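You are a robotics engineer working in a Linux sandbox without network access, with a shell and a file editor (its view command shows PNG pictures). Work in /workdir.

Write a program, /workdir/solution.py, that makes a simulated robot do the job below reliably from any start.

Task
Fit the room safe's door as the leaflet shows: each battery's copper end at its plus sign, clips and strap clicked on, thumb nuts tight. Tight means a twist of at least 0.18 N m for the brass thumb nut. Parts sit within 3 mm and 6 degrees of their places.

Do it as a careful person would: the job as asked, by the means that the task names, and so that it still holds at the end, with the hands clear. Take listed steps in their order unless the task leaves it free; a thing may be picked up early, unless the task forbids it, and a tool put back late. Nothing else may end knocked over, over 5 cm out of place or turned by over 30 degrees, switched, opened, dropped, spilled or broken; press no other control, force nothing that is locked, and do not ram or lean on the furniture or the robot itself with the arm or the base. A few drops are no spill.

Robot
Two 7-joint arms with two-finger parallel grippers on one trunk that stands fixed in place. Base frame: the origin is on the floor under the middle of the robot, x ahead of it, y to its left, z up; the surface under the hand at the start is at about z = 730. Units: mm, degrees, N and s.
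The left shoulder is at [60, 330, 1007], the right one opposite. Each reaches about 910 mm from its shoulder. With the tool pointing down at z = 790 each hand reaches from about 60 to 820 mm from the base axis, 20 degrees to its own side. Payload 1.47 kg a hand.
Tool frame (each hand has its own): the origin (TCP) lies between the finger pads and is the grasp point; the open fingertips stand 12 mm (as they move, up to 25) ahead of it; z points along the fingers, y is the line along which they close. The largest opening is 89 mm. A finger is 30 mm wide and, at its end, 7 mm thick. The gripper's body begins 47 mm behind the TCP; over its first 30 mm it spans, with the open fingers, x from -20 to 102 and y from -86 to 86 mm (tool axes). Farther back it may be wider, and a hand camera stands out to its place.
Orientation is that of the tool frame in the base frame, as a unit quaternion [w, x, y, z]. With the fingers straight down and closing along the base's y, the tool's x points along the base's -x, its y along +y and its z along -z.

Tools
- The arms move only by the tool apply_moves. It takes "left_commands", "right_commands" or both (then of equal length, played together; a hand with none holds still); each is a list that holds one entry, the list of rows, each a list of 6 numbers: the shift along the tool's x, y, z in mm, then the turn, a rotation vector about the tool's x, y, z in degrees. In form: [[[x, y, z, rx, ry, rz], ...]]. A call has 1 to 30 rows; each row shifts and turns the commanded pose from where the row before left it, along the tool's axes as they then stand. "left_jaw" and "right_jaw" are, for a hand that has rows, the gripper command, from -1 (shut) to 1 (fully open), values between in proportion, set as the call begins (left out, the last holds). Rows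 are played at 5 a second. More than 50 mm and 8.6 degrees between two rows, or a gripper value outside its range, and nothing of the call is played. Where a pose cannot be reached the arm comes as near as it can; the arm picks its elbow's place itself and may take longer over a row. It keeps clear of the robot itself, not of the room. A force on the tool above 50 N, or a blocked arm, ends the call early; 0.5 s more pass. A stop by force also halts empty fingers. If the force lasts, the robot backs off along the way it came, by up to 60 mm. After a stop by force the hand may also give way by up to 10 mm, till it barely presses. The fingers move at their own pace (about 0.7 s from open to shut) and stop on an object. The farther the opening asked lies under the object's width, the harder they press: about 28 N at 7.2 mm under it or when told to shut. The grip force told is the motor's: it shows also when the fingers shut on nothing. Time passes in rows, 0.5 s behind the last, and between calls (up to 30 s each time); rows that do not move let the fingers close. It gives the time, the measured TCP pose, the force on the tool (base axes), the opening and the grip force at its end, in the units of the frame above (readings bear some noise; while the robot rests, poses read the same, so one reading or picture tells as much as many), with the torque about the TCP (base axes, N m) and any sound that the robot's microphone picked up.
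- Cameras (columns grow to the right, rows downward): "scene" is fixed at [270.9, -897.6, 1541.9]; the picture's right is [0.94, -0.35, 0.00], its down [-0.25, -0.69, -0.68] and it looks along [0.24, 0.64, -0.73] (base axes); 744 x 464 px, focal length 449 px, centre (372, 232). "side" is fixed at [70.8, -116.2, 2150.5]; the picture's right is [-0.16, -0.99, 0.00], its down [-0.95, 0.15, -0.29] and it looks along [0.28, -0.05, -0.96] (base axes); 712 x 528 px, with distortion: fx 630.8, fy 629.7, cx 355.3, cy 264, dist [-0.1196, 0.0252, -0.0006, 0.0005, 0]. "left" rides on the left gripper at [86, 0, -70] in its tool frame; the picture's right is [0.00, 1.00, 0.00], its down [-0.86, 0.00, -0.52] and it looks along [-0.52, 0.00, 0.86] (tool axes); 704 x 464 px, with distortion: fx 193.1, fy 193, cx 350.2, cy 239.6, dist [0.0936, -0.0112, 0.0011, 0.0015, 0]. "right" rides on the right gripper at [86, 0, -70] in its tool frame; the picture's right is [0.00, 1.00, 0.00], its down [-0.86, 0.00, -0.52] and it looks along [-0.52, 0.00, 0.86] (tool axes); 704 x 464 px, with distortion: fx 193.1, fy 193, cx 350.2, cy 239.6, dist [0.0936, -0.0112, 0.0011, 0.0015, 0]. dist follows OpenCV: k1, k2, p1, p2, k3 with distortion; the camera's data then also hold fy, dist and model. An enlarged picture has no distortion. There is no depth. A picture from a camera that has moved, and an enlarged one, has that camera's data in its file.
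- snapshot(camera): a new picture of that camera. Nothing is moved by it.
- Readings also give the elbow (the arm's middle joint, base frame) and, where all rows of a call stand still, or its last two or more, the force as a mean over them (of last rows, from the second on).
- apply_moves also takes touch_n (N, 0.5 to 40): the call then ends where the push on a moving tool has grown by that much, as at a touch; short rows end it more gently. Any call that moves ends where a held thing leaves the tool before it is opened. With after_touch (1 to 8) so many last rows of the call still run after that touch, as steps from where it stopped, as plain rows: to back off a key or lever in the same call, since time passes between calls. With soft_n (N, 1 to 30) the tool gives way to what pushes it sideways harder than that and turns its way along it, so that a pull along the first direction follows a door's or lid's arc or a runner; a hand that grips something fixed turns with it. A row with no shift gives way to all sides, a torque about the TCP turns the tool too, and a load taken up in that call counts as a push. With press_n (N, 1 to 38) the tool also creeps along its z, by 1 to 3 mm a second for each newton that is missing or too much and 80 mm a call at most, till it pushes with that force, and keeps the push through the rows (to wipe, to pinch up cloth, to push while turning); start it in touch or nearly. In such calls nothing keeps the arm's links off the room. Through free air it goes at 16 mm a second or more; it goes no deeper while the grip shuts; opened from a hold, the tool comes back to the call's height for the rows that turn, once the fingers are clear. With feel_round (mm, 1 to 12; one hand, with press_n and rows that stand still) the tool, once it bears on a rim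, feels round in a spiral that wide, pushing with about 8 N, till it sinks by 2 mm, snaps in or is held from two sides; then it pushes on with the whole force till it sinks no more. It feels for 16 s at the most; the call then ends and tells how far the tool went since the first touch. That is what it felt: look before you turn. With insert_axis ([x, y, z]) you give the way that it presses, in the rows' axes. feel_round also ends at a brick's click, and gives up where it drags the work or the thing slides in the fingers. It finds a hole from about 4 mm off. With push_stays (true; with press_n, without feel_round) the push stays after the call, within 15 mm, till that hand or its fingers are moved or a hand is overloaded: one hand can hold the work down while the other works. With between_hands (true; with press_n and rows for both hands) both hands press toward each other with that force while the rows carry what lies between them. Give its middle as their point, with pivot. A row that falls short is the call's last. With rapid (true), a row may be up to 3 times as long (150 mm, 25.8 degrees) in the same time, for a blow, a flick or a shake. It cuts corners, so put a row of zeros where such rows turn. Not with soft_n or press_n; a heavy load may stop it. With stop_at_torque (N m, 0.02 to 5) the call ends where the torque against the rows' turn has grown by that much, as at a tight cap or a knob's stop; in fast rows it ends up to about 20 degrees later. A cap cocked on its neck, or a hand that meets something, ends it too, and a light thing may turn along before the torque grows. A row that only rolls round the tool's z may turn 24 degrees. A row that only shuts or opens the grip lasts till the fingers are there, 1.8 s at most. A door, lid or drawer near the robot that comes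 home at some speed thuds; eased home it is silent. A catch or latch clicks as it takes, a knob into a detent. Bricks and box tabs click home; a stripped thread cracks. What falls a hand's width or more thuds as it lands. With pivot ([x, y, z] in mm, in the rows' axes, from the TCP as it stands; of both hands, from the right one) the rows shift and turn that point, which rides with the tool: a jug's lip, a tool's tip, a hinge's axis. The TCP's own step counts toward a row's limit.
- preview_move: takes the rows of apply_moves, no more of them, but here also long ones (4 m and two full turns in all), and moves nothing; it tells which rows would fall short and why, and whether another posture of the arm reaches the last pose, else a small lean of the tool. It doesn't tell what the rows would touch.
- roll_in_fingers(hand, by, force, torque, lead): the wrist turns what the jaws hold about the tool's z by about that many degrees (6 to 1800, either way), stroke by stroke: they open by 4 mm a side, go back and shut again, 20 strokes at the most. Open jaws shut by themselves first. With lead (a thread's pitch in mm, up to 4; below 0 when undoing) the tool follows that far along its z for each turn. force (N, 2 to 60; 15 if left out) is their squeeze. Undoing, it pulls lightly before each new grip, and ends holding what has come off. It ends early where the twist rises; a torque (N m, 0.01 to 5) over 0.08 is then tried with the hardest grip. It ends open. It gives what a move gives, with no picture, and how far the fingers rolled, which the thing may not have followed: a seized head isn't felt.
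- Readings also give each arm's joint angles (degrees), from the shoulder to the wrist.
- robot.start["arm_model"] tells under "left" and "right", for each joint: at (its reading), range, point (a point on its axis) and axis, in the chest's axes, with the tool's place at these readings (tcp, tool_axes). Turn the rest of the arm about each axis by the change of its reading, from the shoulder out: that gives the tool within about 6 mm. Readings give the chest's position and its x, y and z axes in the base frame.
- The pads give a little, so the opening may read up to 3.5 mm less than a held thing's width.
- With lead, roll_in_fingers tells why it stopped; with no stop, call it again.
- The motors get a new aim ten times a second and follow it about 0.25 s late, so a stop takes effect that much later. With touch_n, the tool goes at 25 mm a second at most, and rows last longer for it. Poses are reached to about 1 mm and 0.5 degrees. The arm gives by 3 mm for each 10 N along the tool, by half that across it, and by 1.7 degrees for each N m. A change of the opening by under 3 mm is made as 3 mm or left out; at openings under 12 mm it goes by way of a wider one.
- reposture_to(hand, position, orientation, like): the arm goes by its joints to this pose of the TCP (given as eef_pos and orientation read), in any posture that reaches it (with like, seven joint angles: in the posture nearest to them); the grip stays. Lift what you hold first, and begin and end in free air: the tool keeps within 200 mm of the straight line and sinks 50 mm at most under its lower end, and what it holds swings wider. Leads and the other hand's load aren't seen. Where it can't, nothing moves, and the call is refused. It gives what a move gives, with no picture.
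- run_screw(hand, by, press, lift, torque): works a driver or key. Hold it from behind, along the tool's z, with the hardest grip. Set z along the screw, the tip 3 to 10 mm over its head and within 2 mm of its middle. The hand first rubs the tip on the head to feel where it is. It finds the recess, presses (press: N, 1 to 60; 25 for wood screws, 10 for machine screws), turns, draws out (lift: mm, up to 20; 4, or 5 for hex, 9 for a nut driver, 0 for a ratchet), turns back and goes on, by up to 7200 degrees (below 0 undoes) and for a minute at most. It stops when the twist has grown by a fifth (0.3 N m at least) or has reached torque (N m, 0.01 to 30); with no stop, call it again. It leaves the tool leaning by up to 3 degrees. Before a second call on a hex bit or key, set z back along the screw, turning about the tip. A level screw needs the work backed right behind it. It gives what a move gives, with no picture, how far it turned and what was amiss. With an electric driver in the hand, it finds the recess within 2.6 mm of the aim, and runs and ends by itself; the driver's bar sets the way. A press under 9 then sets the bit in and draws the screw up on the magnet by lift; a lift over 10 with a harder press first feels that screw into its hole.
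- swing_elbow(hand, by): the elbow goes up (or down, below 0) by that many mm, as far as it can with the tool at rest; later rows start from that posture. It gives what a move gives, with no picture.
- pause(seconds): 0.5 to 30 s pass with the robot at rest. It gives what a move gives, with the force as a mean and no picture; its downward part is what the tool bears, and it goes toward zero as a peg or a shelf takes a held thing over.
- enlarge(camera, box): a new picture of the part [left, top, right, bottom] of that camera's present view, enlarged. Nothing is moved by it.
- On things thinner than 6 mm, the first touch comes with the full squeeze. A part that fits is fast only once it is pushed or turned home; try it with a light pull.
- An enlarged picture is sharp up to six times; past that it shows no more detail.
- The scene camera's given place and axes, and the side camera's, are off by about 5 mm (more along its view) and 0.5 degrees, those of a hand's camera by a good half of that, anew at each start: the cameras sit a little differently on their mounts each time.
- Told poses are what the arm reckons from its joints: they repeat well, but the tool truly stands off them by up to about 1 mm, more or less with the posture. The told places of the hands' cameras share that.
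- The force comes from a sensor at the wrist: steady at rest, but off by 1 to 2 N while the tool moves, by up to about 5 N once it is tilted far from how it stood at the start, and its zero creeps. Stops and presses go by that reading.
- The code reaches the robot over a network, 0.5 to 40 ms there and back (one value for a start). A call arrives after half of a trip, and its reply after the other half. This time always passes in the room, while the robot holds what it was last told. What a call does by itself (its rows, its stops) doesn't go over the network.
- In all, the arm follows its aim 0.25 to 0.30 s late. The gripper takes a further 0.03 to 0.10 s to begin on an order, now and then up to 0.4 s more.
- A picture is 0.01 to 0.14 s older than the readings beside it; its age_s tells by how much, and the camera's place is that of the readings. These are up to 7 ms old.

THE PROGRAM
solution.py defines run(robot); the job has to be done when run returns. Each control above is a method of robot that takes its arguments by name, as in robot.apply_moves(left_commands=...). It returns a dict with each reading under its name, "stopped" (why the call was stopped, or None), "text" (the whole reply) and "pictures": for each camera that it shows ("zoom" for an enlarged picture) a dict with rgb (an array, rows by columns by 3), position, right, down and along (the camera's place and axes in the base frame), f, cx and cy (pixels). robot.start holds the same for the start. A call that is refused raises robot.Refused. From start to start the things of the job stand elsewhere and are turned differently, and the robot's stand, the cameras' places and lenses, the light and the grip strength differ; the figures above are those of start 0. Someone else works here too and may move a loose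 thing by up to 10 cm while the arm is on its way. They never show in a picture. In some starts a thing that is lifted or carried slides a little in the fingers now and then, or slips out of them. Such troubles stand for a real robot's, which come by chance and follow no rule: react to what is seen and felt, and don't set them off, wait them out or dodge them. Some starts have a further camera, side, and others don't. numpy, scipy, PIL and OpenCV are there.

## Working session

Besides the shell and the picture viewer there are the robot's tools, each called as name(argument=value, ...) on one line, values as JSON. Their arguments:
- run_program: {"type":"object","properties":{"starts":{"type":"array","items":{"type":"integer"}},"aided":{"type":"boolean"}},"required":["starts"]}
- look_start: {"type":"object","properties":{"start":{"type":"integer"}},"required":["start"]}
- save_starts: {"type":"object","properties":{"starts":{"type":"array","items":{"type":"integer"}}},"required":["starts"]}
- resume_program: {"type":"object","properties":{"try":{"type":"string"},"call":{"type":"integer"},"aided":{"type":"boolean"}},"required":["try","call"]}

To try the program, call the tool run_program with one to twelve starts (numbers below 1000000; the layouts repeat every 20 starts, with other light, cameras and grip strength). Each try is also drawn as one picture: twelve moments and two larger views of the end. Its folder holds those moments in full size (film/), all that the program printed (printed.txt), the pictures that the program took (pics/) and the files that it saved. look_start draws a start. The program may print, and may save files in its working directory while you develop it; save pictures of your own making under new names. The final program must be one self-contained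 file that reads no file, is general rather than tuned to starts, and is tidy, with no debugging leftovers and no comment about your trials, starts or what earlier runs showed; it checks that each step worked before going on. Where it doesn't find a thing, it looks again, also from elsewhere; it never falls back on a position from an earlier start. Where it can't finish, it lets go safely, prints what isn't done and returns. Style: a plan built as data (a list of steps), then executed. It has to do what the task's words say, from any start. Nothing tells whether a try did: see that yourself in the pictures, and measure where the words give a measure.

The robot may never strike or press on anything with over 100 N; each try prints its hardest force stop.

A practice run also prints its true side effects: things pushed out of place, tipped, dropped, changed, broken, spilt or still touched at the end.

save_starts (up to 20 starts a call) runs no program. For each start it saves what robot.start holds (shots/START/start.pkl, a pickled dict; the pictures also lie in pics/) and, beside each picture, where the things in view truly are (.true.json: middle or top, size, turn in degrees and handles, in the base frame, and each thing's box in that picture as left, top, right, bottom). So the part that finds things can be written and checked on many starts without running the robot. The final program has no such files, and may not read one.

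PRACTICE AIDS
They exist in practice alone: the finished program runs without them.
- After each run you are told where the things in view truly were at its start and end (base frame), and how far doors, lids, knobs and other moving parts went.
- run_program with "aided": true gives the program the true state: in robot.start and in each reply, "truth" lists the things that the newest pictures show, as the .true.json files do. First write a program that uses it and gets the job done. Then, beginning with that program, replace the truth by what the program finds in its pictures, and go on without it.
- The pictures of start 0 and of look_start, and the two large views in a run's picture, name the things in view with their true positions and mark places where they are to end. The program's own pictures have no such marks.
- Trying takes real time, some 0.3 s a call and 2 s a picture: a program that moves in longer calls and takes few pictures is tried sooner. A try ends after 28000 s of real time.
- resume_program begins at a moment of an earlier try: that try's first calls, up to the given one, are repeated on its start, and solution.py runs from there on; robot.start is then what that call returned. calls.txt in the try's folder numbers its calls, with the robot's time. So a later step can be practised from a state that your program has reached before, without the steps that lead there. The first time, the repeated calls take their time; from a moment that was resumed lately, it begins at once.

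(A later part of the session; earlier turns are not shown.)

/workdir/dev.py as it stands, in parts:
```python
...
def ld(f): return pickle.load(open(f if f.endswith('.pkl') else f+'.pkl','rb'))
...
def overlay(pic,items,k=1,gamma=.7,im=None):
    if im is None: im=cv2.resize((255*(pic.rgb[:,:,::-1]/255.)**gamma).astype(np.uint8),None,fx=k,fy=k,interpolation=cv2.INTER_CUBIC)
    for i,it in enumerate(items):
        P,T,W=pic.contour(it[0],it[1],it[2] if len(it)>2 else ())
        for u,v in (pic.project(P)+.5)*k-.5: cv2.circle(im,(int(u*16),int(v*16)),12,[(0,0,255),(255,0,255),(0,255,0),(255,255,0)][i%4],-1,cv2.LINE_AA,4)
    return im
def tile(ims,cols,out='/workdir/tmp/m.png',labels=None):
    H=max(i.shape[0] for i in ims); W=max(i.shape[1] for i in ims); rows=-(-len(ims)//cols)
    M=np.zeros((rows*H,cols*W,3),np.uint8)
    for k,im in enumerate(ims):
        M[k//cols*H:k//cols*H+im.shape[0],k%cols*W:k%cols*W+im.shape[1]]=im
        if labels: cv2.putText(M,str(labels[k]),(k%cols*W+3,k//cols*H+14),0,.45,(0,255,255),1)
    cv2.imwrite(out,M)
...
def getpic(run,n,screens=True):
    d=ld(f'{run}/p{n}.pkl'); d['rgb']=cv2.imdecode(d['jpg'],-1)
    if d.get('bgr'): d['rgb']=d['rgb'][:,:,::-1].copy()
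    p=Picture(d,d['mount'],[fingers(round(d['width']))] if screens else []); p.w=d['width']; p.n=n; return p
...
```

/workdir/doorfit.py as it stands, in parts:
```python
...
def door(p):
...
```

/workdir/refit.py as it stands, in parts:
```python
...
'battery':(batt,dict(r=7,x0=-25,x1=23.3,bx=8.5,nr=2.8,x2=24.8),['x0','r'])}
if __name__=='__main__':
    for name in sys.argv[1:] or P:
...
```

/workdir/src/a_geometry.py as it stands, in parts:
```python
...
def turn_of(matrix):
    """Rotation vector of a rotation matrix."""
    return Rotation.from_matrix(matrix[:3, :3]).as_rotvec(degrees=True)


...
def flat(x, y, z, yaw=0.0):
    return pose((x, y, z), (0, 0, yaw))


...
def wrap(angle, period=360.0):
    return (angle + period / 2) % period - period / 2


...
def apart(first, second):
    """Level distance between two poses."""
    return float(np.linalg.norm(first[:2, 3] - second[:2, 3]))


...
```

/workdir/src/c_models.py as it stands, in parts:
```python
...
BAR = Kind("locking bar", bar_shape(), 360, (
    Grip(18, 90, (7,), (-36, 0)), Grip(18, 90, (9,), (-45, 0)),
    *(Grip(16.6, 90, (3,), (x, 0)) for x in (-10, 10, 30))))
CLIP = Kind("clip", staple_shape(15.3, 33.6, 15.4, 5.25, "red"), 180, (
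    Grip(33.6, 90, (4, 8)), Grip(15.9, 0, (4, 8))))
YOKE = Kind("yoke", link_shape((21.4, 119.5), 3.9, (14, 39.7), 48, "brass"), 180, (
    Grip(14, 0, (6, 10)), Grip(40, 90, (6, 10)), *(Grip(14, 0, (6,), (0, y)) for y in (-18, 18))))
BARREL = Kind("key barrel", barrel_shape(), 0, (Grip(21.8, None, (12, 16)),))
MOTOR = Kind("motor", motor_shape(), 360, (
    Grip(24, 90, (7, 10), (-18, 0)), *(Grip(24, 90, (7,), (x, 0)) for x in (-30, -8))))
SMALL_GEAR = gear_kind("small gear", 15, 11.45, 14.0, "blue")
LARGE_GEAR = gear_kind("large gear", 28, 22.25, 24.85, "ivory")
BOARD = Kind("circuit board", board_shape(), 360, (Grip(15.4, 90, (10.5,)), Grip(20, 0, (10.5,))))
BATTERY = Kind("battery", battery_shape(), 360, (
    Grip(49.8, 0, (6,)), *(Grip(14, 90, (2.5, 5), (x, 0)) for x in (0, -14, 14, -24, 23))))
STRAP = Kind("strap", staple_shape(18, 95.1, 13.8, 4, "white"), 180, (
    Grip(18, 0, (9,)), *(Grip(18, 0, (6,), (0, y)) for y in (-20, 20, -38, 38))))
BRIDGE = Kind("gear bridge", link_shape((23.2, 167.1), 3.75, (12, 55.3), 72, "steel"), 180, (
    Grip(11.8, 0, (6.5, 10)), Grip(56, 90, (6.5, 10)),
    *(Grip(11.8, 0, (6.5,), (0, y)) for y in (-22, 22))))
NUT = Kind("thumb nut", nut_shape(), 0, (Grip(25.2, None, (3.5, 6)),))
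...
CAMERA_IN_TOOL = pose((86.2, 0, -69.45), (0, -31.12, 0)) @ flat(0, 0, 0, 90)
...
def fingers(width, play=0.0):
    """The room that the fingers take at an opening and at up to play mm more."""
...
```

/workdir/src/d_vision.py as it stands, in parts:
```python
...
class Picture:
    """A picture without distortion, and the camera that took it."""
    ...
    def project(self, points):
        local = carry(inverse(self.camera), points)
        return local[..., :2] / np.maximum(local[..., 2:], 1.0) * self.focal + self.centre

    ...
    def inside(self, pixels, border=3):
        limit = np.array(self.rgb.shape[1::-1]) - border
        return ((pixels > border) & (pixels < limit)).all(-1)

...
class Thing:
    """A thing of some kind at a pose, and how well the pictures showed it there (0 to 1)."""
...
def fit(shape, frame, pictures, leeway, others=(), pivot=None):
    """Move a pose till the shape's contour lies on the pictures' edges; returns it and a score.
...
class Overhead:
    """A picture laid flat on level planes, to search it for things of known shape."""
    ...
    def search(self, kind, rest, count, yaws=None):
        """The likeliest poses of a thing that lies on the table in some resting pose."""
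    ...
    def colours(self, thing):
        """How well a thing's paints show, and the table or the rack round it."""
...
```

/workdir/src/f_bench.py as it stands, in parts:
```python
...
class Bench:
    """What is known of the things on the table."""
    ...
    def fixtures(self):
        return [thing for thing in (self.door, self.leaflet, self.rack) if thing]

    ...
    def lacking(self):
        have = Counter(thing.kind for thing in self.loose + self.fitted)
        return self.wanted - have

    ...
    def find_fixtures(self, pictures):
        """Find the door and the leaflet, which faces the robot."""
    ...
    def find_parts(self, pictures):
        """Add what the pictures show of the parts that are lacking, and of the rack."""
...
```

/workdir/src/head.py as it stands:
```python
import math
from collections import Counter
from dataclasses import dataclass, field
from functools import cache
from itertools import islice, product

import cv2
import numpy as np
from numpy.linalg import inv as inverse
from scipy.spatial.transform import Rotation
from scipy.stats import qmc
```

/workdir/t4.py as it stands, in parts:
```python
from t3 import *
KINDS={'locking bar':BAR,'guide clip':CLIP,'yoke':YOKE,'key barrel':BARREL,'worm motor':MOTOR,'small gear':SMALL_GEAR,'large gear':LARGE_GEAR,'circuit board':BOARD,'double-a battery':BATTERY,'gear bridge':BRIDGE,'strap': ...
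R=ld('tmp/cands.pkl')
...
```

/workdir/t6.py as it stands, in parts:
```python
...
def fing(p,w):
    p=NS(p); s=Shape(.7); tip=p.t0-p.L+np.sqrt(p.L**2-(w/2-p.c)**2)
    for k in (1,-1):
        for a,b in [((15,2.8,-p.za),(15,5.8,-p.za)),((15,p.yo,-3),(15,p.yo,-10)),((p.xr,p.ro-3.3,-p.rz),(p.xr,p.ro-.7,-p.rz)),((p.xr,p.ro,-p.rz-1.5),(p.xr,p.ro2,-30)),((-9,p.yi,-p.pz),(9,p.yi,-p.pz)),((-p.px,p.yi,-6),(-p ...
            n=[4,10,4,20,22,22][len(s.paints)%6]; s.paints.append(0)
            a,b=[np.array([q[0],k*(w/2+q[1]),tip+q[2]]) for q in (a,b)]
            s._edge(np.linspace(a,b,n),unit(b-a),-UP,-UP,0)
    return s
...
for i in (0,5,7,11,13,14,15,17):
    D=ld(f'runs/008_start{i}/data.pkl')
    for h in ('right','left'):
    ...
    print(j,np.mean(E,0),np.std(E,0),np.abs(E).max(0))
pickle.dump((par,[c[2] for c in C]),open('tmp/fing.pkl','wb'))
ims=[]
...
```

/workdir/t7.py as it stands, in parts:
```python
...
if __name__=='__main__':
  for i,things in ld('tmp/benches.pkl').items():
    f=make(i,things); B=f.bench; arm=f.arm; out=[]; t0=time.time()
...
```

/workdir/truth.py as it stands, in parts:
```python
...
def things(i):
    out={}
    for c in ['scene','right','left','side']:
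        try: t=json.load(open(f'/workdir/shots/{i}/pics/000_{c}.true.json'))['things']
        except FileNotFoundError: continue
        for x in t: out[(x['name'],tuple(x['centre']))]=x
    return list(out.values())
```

```bash
cd /workdir && cat > t3.py <<'E'
from dev import *
import time,truth
WANT=Counter({BAR:2,CLIP:2,YOKE:1,BARREL:1,MOTOR:1,SMALL_GEAR:1,LARGE_GEAR:1,BOARD:1,BATTERY:4,STRAP:1,BRIDGE:1,NUT:2})
NAME={'guide clip':'clip','worm motor':'motor','double-a battery':'battery'}
OLD=(0,5,7,11,13,14,15,17)
def survey_pics(i):
    if i in OLD:
        FM=ld('tmp/fing.pkl')[1]; N=CAMERA_IN_TOOL; n=OLD.index(i)
        D=ld(f'runs/008_start{i}/data.pkl'); M={h:inverse(N)@inverse(FM[2*n+k])@N for k,h in enumerate(('right','left'))}
        return [Picture(d,M[d['hand']],[fingers(round(d['width']))]) for k,d in D.items() if k[0]=='s']
    return [getpic(f'runs/013_start{i}',n) for n in range(1,7)]
if __name__=='__main__':
  Bs=ld('tmp/benches.pkl')
  for i in map(int,sys.argv[1:]) if sys.argv[1:] else range(20):
    P=survey_pics(i)
    t=time.time(); B=Bench(WANT); B.find_fixtures(P); t1=time.time(); B.find_parts(P)
    err=[]
    for tr in truth.things(i):
        c=[th for th in B.loose if th.kind.name==NAME.get(tr['name'],tr['name'])]
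        if c:
            th=min(c,key=lambda th:np.hypot(*(th.frame[:2,3]-tr['centre'][:2]))); err.append(np.hypot(*(th.frame[:2,3]-tr['centre'][:2])))
            if th.kind.period>90 and abs(wrap(turn_of(th.frame)[2]-tr['yaw'],th.kind.period))>3: print('yaw',tr['name'],turn_of(th.frame),tr['yaw'])
    print(i,'%.1f %.1f'%(t1-t,time.time()-t1),'door %.2f leaf %.2f rack %.2f'%(B.door.score,B.leaflet.score,B.rack.score if B.rack else 0),[k.name for k in B.lacking()],'err',np.sort(err)[-3:],'low',[(t.kind.name,round(t.score,2)) for t in sorted(B.loose,key=lambda t:t.score)[:3]],flush=True)
    Bs[i]=[(t.kind.name,t.frame) for t in B.fixtures()+B.loose]
  pickle.dump(Bs,open('tmp/benches.pkl','wb'))
E
python t3.py; python -c "
from dev import *
s=ld('shots/0/start.pkl'); m=s['arm_model']['right']
for k,v in m.items(): print(k,np.array(v))
"
```

```text
0 2.8 22.9 door 0.67 leaf 0.80 rack 0.63 [] err [2.14 2.37 2.4 ] low [('small gear', 0.64), ('locking bar', 0.64), ('large gear', 0.65)]
1 2.4 22.6 door 0.67 leaf 0.74 rack 0.63 [] err [1.84 2.03 5.11] low [('locking bar', 0.46), ('motor', 0.54), ('small gear', 0.68)]
2 2.4 22.6 door 0.72 leaf 0.84 rack 0.70 [] err [3.   3.42 3.5 ] low [('motor', 0.58), ('large gear', 0.62), ('small gear', 0.63)]
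3 2.3 21.9 door 0.68 leaf 0.75 rack 0.65 [] err [3.98 4.41 4.7 ] low [('locking bar', np.float32(0.51)), ('gear bridge', 0.56), ('battery', 0.61)]
yaw locking bar [  0.    -0.01 113.69] 118.0
yaw worm motor [ -0.    -0.   112.96] 109.0
4 2.6 21.8 door 0.68 leaf 0.81 rack 0.68 [] err [2.88 3.48 4.21] low [('large gear', np.float64(0.52)), ('locking bar', 0.56), ('motor', 0.6)]
5 2.2 22.1 door 0.72 leaf 0.81 rack 0.70 [] err [2.94 3.18 4.44] low [('large gear', 0.54), ('motor', 0.65), ('locking bar', 0.68)]
yaw worm motor [   0.     -0.   -176.41] -171.0
6 2.2 20.5 door 0.72 leaf 0.82 rack 0.71 [] err [3.04 3.06 5.43] low [('motor', 0.49), ('large gear', 0.65), ('small gear', 0.67)]
7 2.5 23.0 door 0.71 leaf 0.68 rack 0.70 [] err [3.01 3.06 3.26] low [('large gear', 0.57), ('small gear', 0.63), ('locking bar', 0.63)]
8 3.0 22.9 door 0.70 leaf 0.80 rack 0.63 [] err [3.11 3.15 3.19] low [('large gear', 0.59), ('locking bar', 0.62), ('small gear', 0.64)]
9 2.5 22.9 door 0.71 leaf 0.80 rack 0.68 [] err [2.21 2.69 3.21] low [('large gear', 0.55), ('locking bar', 0.59), ('small gear', 0.6)]
10 2.4 21.8 door 0.70 leaf 0.81 rack 0.69 [] err [1.54 1.83 2.78] low [('large gear', 0.56), ('small gear', 0.59), ('locking bar', 0.64)]
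11 2.5 23.7 door 0.71 leaf 0.79 rack 0.67 [] err [3.12 3.13 3.39] low [('large gear', 0.64), ('locking bar', 0.66), ('motor', 0.67)]
12 2.4 23.0 door 0.70 leaf 0.82 rack 0.71 [] err [3.81 4.04 4.14] low [('motor', 0.61), ('small gear', 0.63), ('locking bar', 0.68)]
13 2.4 21.5 door 0.71 leaf 0.81 rack 0.68 [] err [3.28 3.69 4.29] low [('small gear', 0.53), ('locking bar', 0.61), ('clip', 0.65)]
14 2.2 22.1 door 0.69 leaf 0.83 rack 0.66 [] err [2.98 3.56 4.43] low [('small gear', 0.56), ('locking bar', 0.6), ('motor', 0.61)]
yaw locking bar [ 0.   -0.01 90.34] 100.0
15 2.3 22.2 door 0.68 leaf 0.82 rack 0.71 [] err [  3.57   4.33 248.88] low [('locking bar', np.float32(0.45)), ('small gear', 0.6), ('motor', 0.61)]
16 2.3 21.1 door 0.71 leaf 0.80 rack 0.68 [] err [2.97 3.37 3.4 ] low [('large gear', 0.67), ('motor', 0.69), ('small gear', 0.73)]
yaw locking bar [  0.    -0.01 -87.99] -92.0
17 2.8 21.6 door 0.69 leaf 0.79 rack 0.70 [] err [2.65 3.51 3.92] low [('large gear', np.float64(0.59)), ('motor', 0.59), ('locking bar', np.float32(0.59))]
18 2.7 23.8 door 0.69 leaf 0.81 rack 0.69 [] err [2.25 2.79 4.88] low [('large gear', 0.4), ('small gear', 0.58), ('locking bar', 0.6)]
yaw locking bar [ -0.     0.01 -66.62] 100.0
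19 2.6 22.5 door 0.61 leaf 0.74 rack 0.66 [] err [  4.69   5.33 335.15] low [('locking bar', 0.32), ('yoke', 0.56), ('motor', 0.66)]
at [  76.32  -14.12  -46.32  123.63  -11.14   66.68 -144.76]
range [[-175.  175.]
 [-116.  118.]
 [-175.  175.]
 [  -3.  181.]
 [-175.  175.]
 [ -95.  178.]
 [-175.  175.]]
point [[  60.  -330.     0. ]
 [  60.  -330.     0. ]
 [  43.1 -399.4  284.1]
 [  88.3 -374.3  293. ]
 [ 378.  -187.2  226.9]
 [ 378.  -187.2  226.9]
 [ 440.  -143.3  129.8]]
axis [[ 0.    0.    1.  ]
 [-0.97  0.24  0.  ]
 [-0.06 -0.24  0.97]
 [-0.51  0.84  0.18]
 [ 0.75  0.53 -0.4 ]
 [-0.58  0.82 -0.  ]
 [-0.   -0.   -1.  ]]
slides [False False False False False False False]
tcp [ 439.9 -143.5  -20. ]
tool_axes [[-1. -0.  0.]
 [-0.  1. -0.]
 [-0. -0. -1.]]
```

```bash
cd /workdir && cat > t9.py <<'E'
from t3 import *
ims=[];lab=[]
for i in (15,19):
    P=survey_pics(i); Bs=ld('tmp/benches.pkl')[i]
    bars=[F for n,F in Bs if n=='locking bar']; print([F[:2,3].round() for F in bars])
    for tr in truth.things(i):
        if tr['name']=='locking bar':
            print(tr['centre'],tr['yaw'])
            F=flat(*tr['centre'][:2],730,tr['yaw'])
            if min(apart(F,b) for b in bars)>20:
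                for p in P:
                    if p.inside(p.project(F[:3,3][None]),-20)[0]:
                        f,s=fit(BAR.shape,F,[p],(5,5,1,.3,.3,4)); O=Overhead(p,2); print(i,s,O.colours(Thing(BAR,f)),[(round(t.score,2),t.frame[:2,3].round()) for t in O.search(BAR,np.eye(4),6)])
                        ims.append(overlay(p,[(BAR.shape,f)])); lab.append(i)
tile(ims,2,labels=lab)
E
python t9.py
```

```text
[array([ 619., -329.]), array([ 713., -848.])]
[623.0, -329.0, 745.0] 112.0
[670.0, -603.0, 745.0] 100.0
15 0.4539908599646978 0.9334543 [(0.56, array([ 619., -327.])), (0.52, array([ 773., -331.])), (0.51, array([ 773., -351.])), (0.5, array([ 773., -317.])), (0.48, array([ 773., -341.])), (0.48, array([ 771., -359.]))]
15 0.0 0.5 [(0.63, array([ 617., -331.])), (0.61, array([ 405., -535.])), (0.59, array([ 457., -531.])), (0.54, array([ 289., -513.])), (0.52, array([ 615., -341.])), (0.49, array([ 429., -533.]))]
15 0.4832736648629298 1.0 [(0.48, array([ 773., -413.])), (0.47, array([ 773., -393.])), (0.47, array([ 783., -169.])), (0.47, array([865., -57.])), (0.47, array([ 773., -403.])), (0.47, array([ 623., -325.]))]
[array([ 235., -517.]), array([801.,  32.])]
[233.0, -521.0, 745.0] -67.0
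[482.0, -743.0, 745.0] 100.0
19 0.6412507444565907 1.0 [(0.48, array([ 568., -891.])), (0.44, array([ 640., -329.])), (0.43, array([ 640., -303.])), (0.43, array([ 642., -279.])), (0.43, array([ 638., -311.])), (0.42, array([ 738., -579.]))]
19 0.4458422294692903 1.0 [(0.61, array([ 410., -512.])), (0.58, array([ 462., -508.])), (0.47, array([ 234., -518.])), (0.46, array([ 422., -512.])), (0.46, array([ 436., -510.])), (0.45, array([ 448., -510.]))]
```

View /workdir/tmp/m.png

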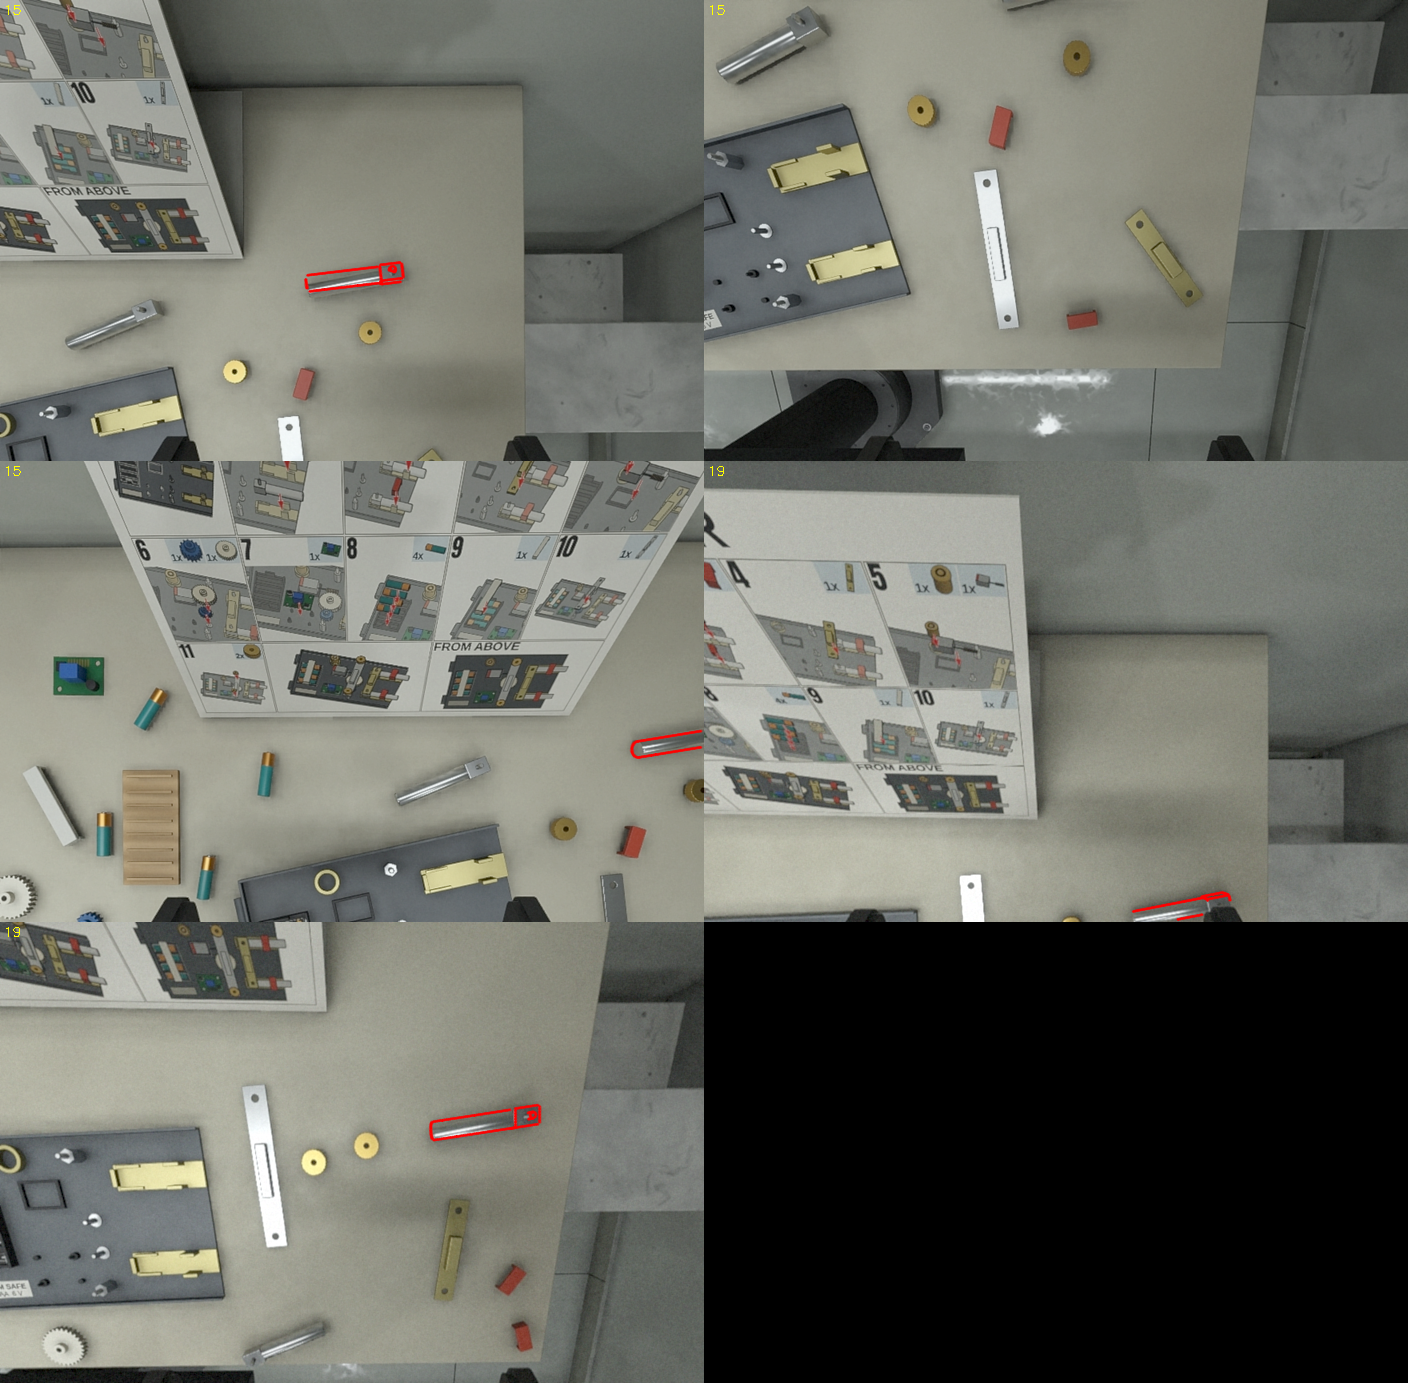

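```bash
cd /workdir && cut -c1-520 runs/012_start13/printed.txt | head -20; grep -h -A1 "roll" runs/011_start14/printed.txt | cut -c1-700 | head -12; grep -h -E "^STEP|  down|seated" runs/011_start14/printed.txt | cut -c1-150 | head -70
```

```text
None | ['time: 785.5', 'right_eef_pos: [469.9, -177.8, 788.9]', 'right_contact_force: [0.3, -0.3, -0.4]', 'right_mean force: [0.3, -0.23, -0.46]', 'right_wrist_torque: [0.02, 0.03, -0.01]', 'right_width: 37.2', 'right_grip_force: 0.0', 'right_joint angles: [28.6, 12.1, -8.2, 135.5, 4.0, 32.7, 158.8]', 'fingers rolled: 910.0', 'strokes: 6']
the twist at the wrist rose to the torque asked for | ['time: 819.6', 'right_eef_pos: [470.0, -177.5, 786.7]', 'right_contact_force: [0.5, -0.2, -0.4]', 'right_mean force: [0.43, -0.14, -0.66]', 'right_wrist_torque: [0.01, 0.08, 0.0]', 'right_width: 37.2', 'right_grip_force: 0.1', 'right_joint angles: [12.4, 12.5, 7.6, 135.3, -1.2, 32.6, 28.1]', 'fingers rolled: 273.0', 'strokes: 4', 'stopped: the twist at the wrist rose to the torque asked for']
None | ['time: 821.2', 'right_eef_pos: [469.6, -177.7, 787.1]', 'right_contact_force: [0.4, 0.1, -0.6]', 'right_wrist_torque: [-0.03, 0.06, -0.01]', 'right_width: 37.2', 'right_grip_force: 0.0', 'right_joint angles: [-1.0, 13.1, 20.7, 135.4, -7.0, 32.9, -67.8]', "right joints allow a turn about the tool's z of: [290.0, -140.0]"]
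None | ['time: 822.5', 'right_eef_pos: [470.2, -177.8, 787.1]', 'right_contact_force: [2.5, -0.4, -0.5]', 'right_mean force: [1.88, -0.33, -0.53]', 'right_wrist_torque: [-0.05, 0.0, -0.03]', 'right_width: 25.2', 'right_grip_force: 26.6', 'right_joint angles: [-1.0, 13.1, 20.7, 135.4, -7.1, 32.7, -67.8]', "right joints allow a turn about the tool's z of: [290.0, -140.0]"]
stopped in row 13 (right hand): the torque grew by the amount asked; the commanded pose is now the measured one | ['time: 825.9', 'right_eef_pos: [470.2, -177.1, 786.5]', 'right_contact_force: [1.4, 0.3, -0.4]', 'right_wrist_torque: [0.1, 0.09, -0.14]', 'right_width: 24.0', 'right_grip_force: 26.7', 'right_joint angles: [0.8, 13.0, 19.0, 135.6, -6.6, 32.2, -56.6]', "right joints allow a turn about the tool's z of: [240.0, -160.0]", 'stopped in row 13 (right hand): the torque grew by the amount asked; the commanded 
None | ['time: 826.9', 'right_eef_pos: [470.2, -177.1, 786.5]', 'right_contact_force: [-0.2, 0.1, 0.2]', 'right_mean force: [0.64, 0.16, 0.05]', 'right_wrist_torque: [-0.02, -0.08, 0.07]', 'right_width: 24.0', 'right_grip_force: 26.7', 'right_joint angles: [0.8, 13.0, 19.0, 135.6, -6.7, 32.2, -56.6]']
None | ['time: 828.2', 'right_eef_pos: [470.1, -177.0, 786.4]', 'right_contact_force: [0.5, -0.3, -0.2]', 'right_wrist_torque: [-0.03, 0.02, 0.43]', 'right_width: 24.4', 'right_grip_force: 26.8', 'right_joint angles: [1.3, 12.9, 18.6, 135.7, -6.6, 32.0, -53.7]', "right joints allow a turn about the tool's z of: [240.0, -160.0]"]
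None | ['time: 829.2', 'right_eef_pos: [470.1, -177.0, 786.4]', 'right_contact_force: [0.8, -0.4, -0.5]', 'right_mean force: [0.49, -0.32, 0.02]', 'right_wrist_torque: [0.03, 0.02, 0.14]', 'right_width: 24.4', 'right_grip_force: 26.9', 'right_joint angles: [1.3, 12.9, 18.5, 135.7, -6.6, 32.0, -53.4]']
None | ['time: 830.1', 'right_eef_pos: [470.1, -177.0, 786.4]', 'right_contact_force: [0.3, -0.2, -0.2]', 'right_mean force: [0.27, -0.17, -0.27]', 'right_wrist_torque: [0.0, 0.04, 0.0]', 'right_width: 40.4', 'right_grip_force: 0.0', 'right_joint angles: [1.4, 12.9, 18.5, 135.7, -6.5, 32.0, -52.9]', "right joints allow a turn about the tool's z of: [240.0, -160.0]"]
None | ['time: 831.4', 'right_eef_pos: [469.7, -178.8, 945.9]', 'right_contact_force: [0.4, -0.5, -0.6]', 'right_wrist_torque: [0.04, 0.05, -0.01]', 'right_width: 40.0', 'right_grip_force: 0.1', 'right_joint angles: [-0.1, -5.4, 19.6, 126.3, 2.8, 58.5, -59.9]', "right joints allow a turn about the tool's z of: [230.0, -110.0]"]
  roll ['time: 434.0', 'right_eef_pos: [536.1, -294.9, 791.9]', 'right_orientation: [-0.001, 0.1, 0.995, -0.002]', 'right_contact_force: [-0.7, -0.8, 0.1]', 'right_mean force: [-0.49, -0.96, 0.17]', 'right_wrist_torque: [0.14, -0.1, -0.01]', 'right_width: 37.2', 'right_grip_force: 0.1', 'right_joint angles: [49.9, 25.4, -46.3, 125.2, 28.3, 40.4, 175.6]', 'right_elbow: [190.9, -232.9, 1255.9]', 'fingers rolled: 1210.0', 'strokes: 7'] ['stopped', 'text', 'time', 'left_eef_pos', 'left_orientation', 'left_contact_force', 'left_mean force', 'left_wrist_torque', 'left_width', 'left_grip_force', 'left_joint angles', 'left_elbow', 'right_eef_pos', 'right_orientation', 'right_contact_force', 'right_m
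  roll ['time: 493.9', 'right_eef_pos: [536.0, -295.7, 790.1]', 'right_orientation: [0.003, 0.104, 0.995, 0.001]', 'right_contact_force: [-0.1, -0.8, -0.1]', 'right_mean force: [-0.25, -0.8, 0.17]', 'right_wrist_torque: [0.13, 0.0, -0.01]', 'right_width: 37.2', 'right_grip_force: 0.0', 'right_joint angles: [49.6, 25.2, -46.0, 125.8, 29.1, 39.4, 175.3]', 'right_elbow: [190.9, -234.0, 1256.0]', 'fingers rolled: 900.0', 'strokes: 6'] ['stopped', 'text', 'time', 'left_eef_pos', 'left_orientation', 'left_contact_force', 'left_mean force', 'left_wrist_torque', 'left_width', 'left_grip_force', 'left_joint angles', 'left_elbow', 'right_eef_pos', 'right_orientation', 'right_contact_force', 'right_mea
  door 0.76 [0.4  0.14 0.03] [-0.01  0.04 -0.12] 728.93
--
  roll ['time: 619.0', 'right_eef_pos: [391.9, -292.5, 792.1]', 'right_orientation: [0.006, 0.1, 0.995, 0.001]', 'right_contact_force: [0.0, -1.1, 0.1]', 'right_mean force: [0.16, -0.98, 0.14]', 'right_wrist_torque: [0.17, 0.02, 0.0]', 'right_width: 38.8', 'right_grip_force: 0.0', 'right_joint angles: [-64.0, -16.5, 75.5, 155.7, 31.4, 31.8, 175.2]', 'right_elbow: [75.1, -244.0, 1291.8]', 'fingers rolled: 1090.0', 'strokes: 7'] ['stopped', 'text', 'time', 'left_eef_pos', 'left_orientation', 'left_contact_force', 'left_mean force', 'left_wrist_torque', 'left_width', 'left_grip_force', 'left_joint angles', 'left_elbow', 'right_eef_pos', 'right_orientation', 'right_contact_force', 'right_mean fo
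  roll ['time: 679.6', 'right_eef_pos: [391.1, -292.6, 789.5]', 'right_orientation: [0.007, 0.109, 0.994, 0.004]', 'right_contact_force: [0.1, -0.9, 0.2]', 'right_mean force: [0.23, -0.75, 0.41]', 'right_wrist_torque: [0.16, 0.03, -0.01]', 'right_width: 39.2', 'right_grip_force: 0.1', 'right_joint angles: [-63.8, -15.5, 75.3, 156.2, 30.9, 30.5, 176.5]', 'right_elbow: [77.1, -248.8, 1292.9]', 'fingers rolled: 900.0', 'strokes: 6'] ['stopped', 'text', 'time', 'left_eef_pos', 'left_orientation', 'left_contact_force', 'left_mean force', 'left_wrist_torque', 'left_width', 'left_grip_force', 'left_joint angles', 'left_elbow', 'right_eef_pos', 'right_orientation', 'right_contact_force', 'right_mean
  door 0.79 [ 0.03  1.06 -0.1 ] [0.  0.  0.1] 729.21
STEP 0 locking bar 53.9 11
  down [-0.12 -0.08  0.47] [-0.8, 0.2, -2.3] True []
  seated 0.66 [0.55 0.92 0.46] [ 1.  -0.1 -0.1]
STEP 1 locking bar 70.0 17
  down [-0.22 -0.63 -0.07] [-0.3, -0.3, -1.8] True []
  seated 0.64 [-0.44  1.71  0.05] [-0.6 -0.   1.9]
STEP 2 clip 88.0 23
  down [ 0.92 -0.49  0.7 ] [-0.4, -0.7, 1.5] True []
  seated 0.89 [ 0.   -0.03  1.03] [ 0.3 -1.   0. ]
STEP 3 clip 107.5 29
  down [ 0.1  -0.35  0.59] [-1.0, 0.5, 0.9] True []
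  seated 0.85 [ 0.16 -0.1   0.65] [ 0.2 -0.9  0.3]
STEP 4 yoke 127.8 35
  down [-0.49 -0.4   0.89] [-0.5, 0.0, 0.8] True []
  seated 0.84 [-0.5  -0.17 -0.45] [ 0.7 -0.1 -0.5]
STEP 5 key barrel 146.9 41
  down [0.47 1.18 8.57] [-0.3, -0.1, 0.0] True []
  seated 0.16 [ 0.92 -1.08 -2.74] [0.9 0.9 0. ]
STEP 6 motor 163.2 47
  down [-0.58  0.04  0.28] [-2.1, -0.2, 7.5] False []
  seated 0.48 [-0.15  0.33 -0.5 ] [ 0.  -0.  -0.1]
STEP 7 small gear 182.0 53
  down [-0.26 -0.26  0.2 ] [-0.3, -0.5, 0.5] True []
  seated 0.84 [-0.14  0.16  0.46] [-0.2 -0.1 -0.5]
STEP 8 large gear 201.5 59
  down [-0.36  0.36  1.27] [0.5, -0.1, 1.0] True []
  seated 0.91 [0.13 0.13 1.37] [-0.1  0.1  1.3]
STEP 9 circuit board 216.7 65
  down [-0.65  0.21  0.33] [-0.3, -0.2, 0.7] True []
  seated 0.76 [-0.51  0.69  0.25] [ 0.6 -0.   0.1]
STEP 10 battery 235.0 71
  down [-0.78  0.24  4.96] [-2.3, -0.1, 3.4] False []
  seated 0.88 [ 0.2   0.33 -0.01] [-0.1  0.5 -0.5]
STEP 11 battery 250.1 77
  down [0.06 0.48 5.71] [-1.7, -0.4, 3.4] False []
  seated 0.86 [-0.06 -0.71 -0.37] [0.2 0.6 0. ]
STEP 12 battery 271.1 83
  down [-0.26  0.03  5.52] [-1.8, -1.2, 4.5] False []
  seated 0.85 [-0.14  0.59 -0.1 ] [-0.2  0.5 -0.6]
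STEP 13 battery 288.6 89
  down [-0.02  0.49  5.14] [-1.0, -0.7, 2.9] False []
  seated 0.85 [-0.1  -0.34 -0.03] [0.1 0.6 0.4]
STEP 14 strap 318.0 97
  down [ 0.78 -0.28  4.42] [-1.5, -0.8, 5.2] False []
  seated 0.84 [-0.02 -0.18  2.81] [ 0.5  0.  -0. ]
STEP 15 gear bridge 339.7 103
  down [ 0.04 -0.19  0.23] [-0.4, -0.5, 1.0] True []
  seated 0.77 [-0.09 -0.63 -0.58] [ 0.4 -0.4 -0.1]
STEP 16 thumb nut 356.0 109
  down [-0.75  0.33  6.64] [-0.3, -0.4, 0.0] True []
  seated 0.72 [-0.27  0.08  0.89] [-0.1  0.  -0. ]
STEP 17 thumb nut 495.8 115
STEP 17 thumb nut 523.9 125
  down [0.11 0.3  6.76] [0.5, -1.0, 0.9] True []
  seated 0.73 [-0.03  0.28  1.36] [-0.2 -0.1 -0. ]
```

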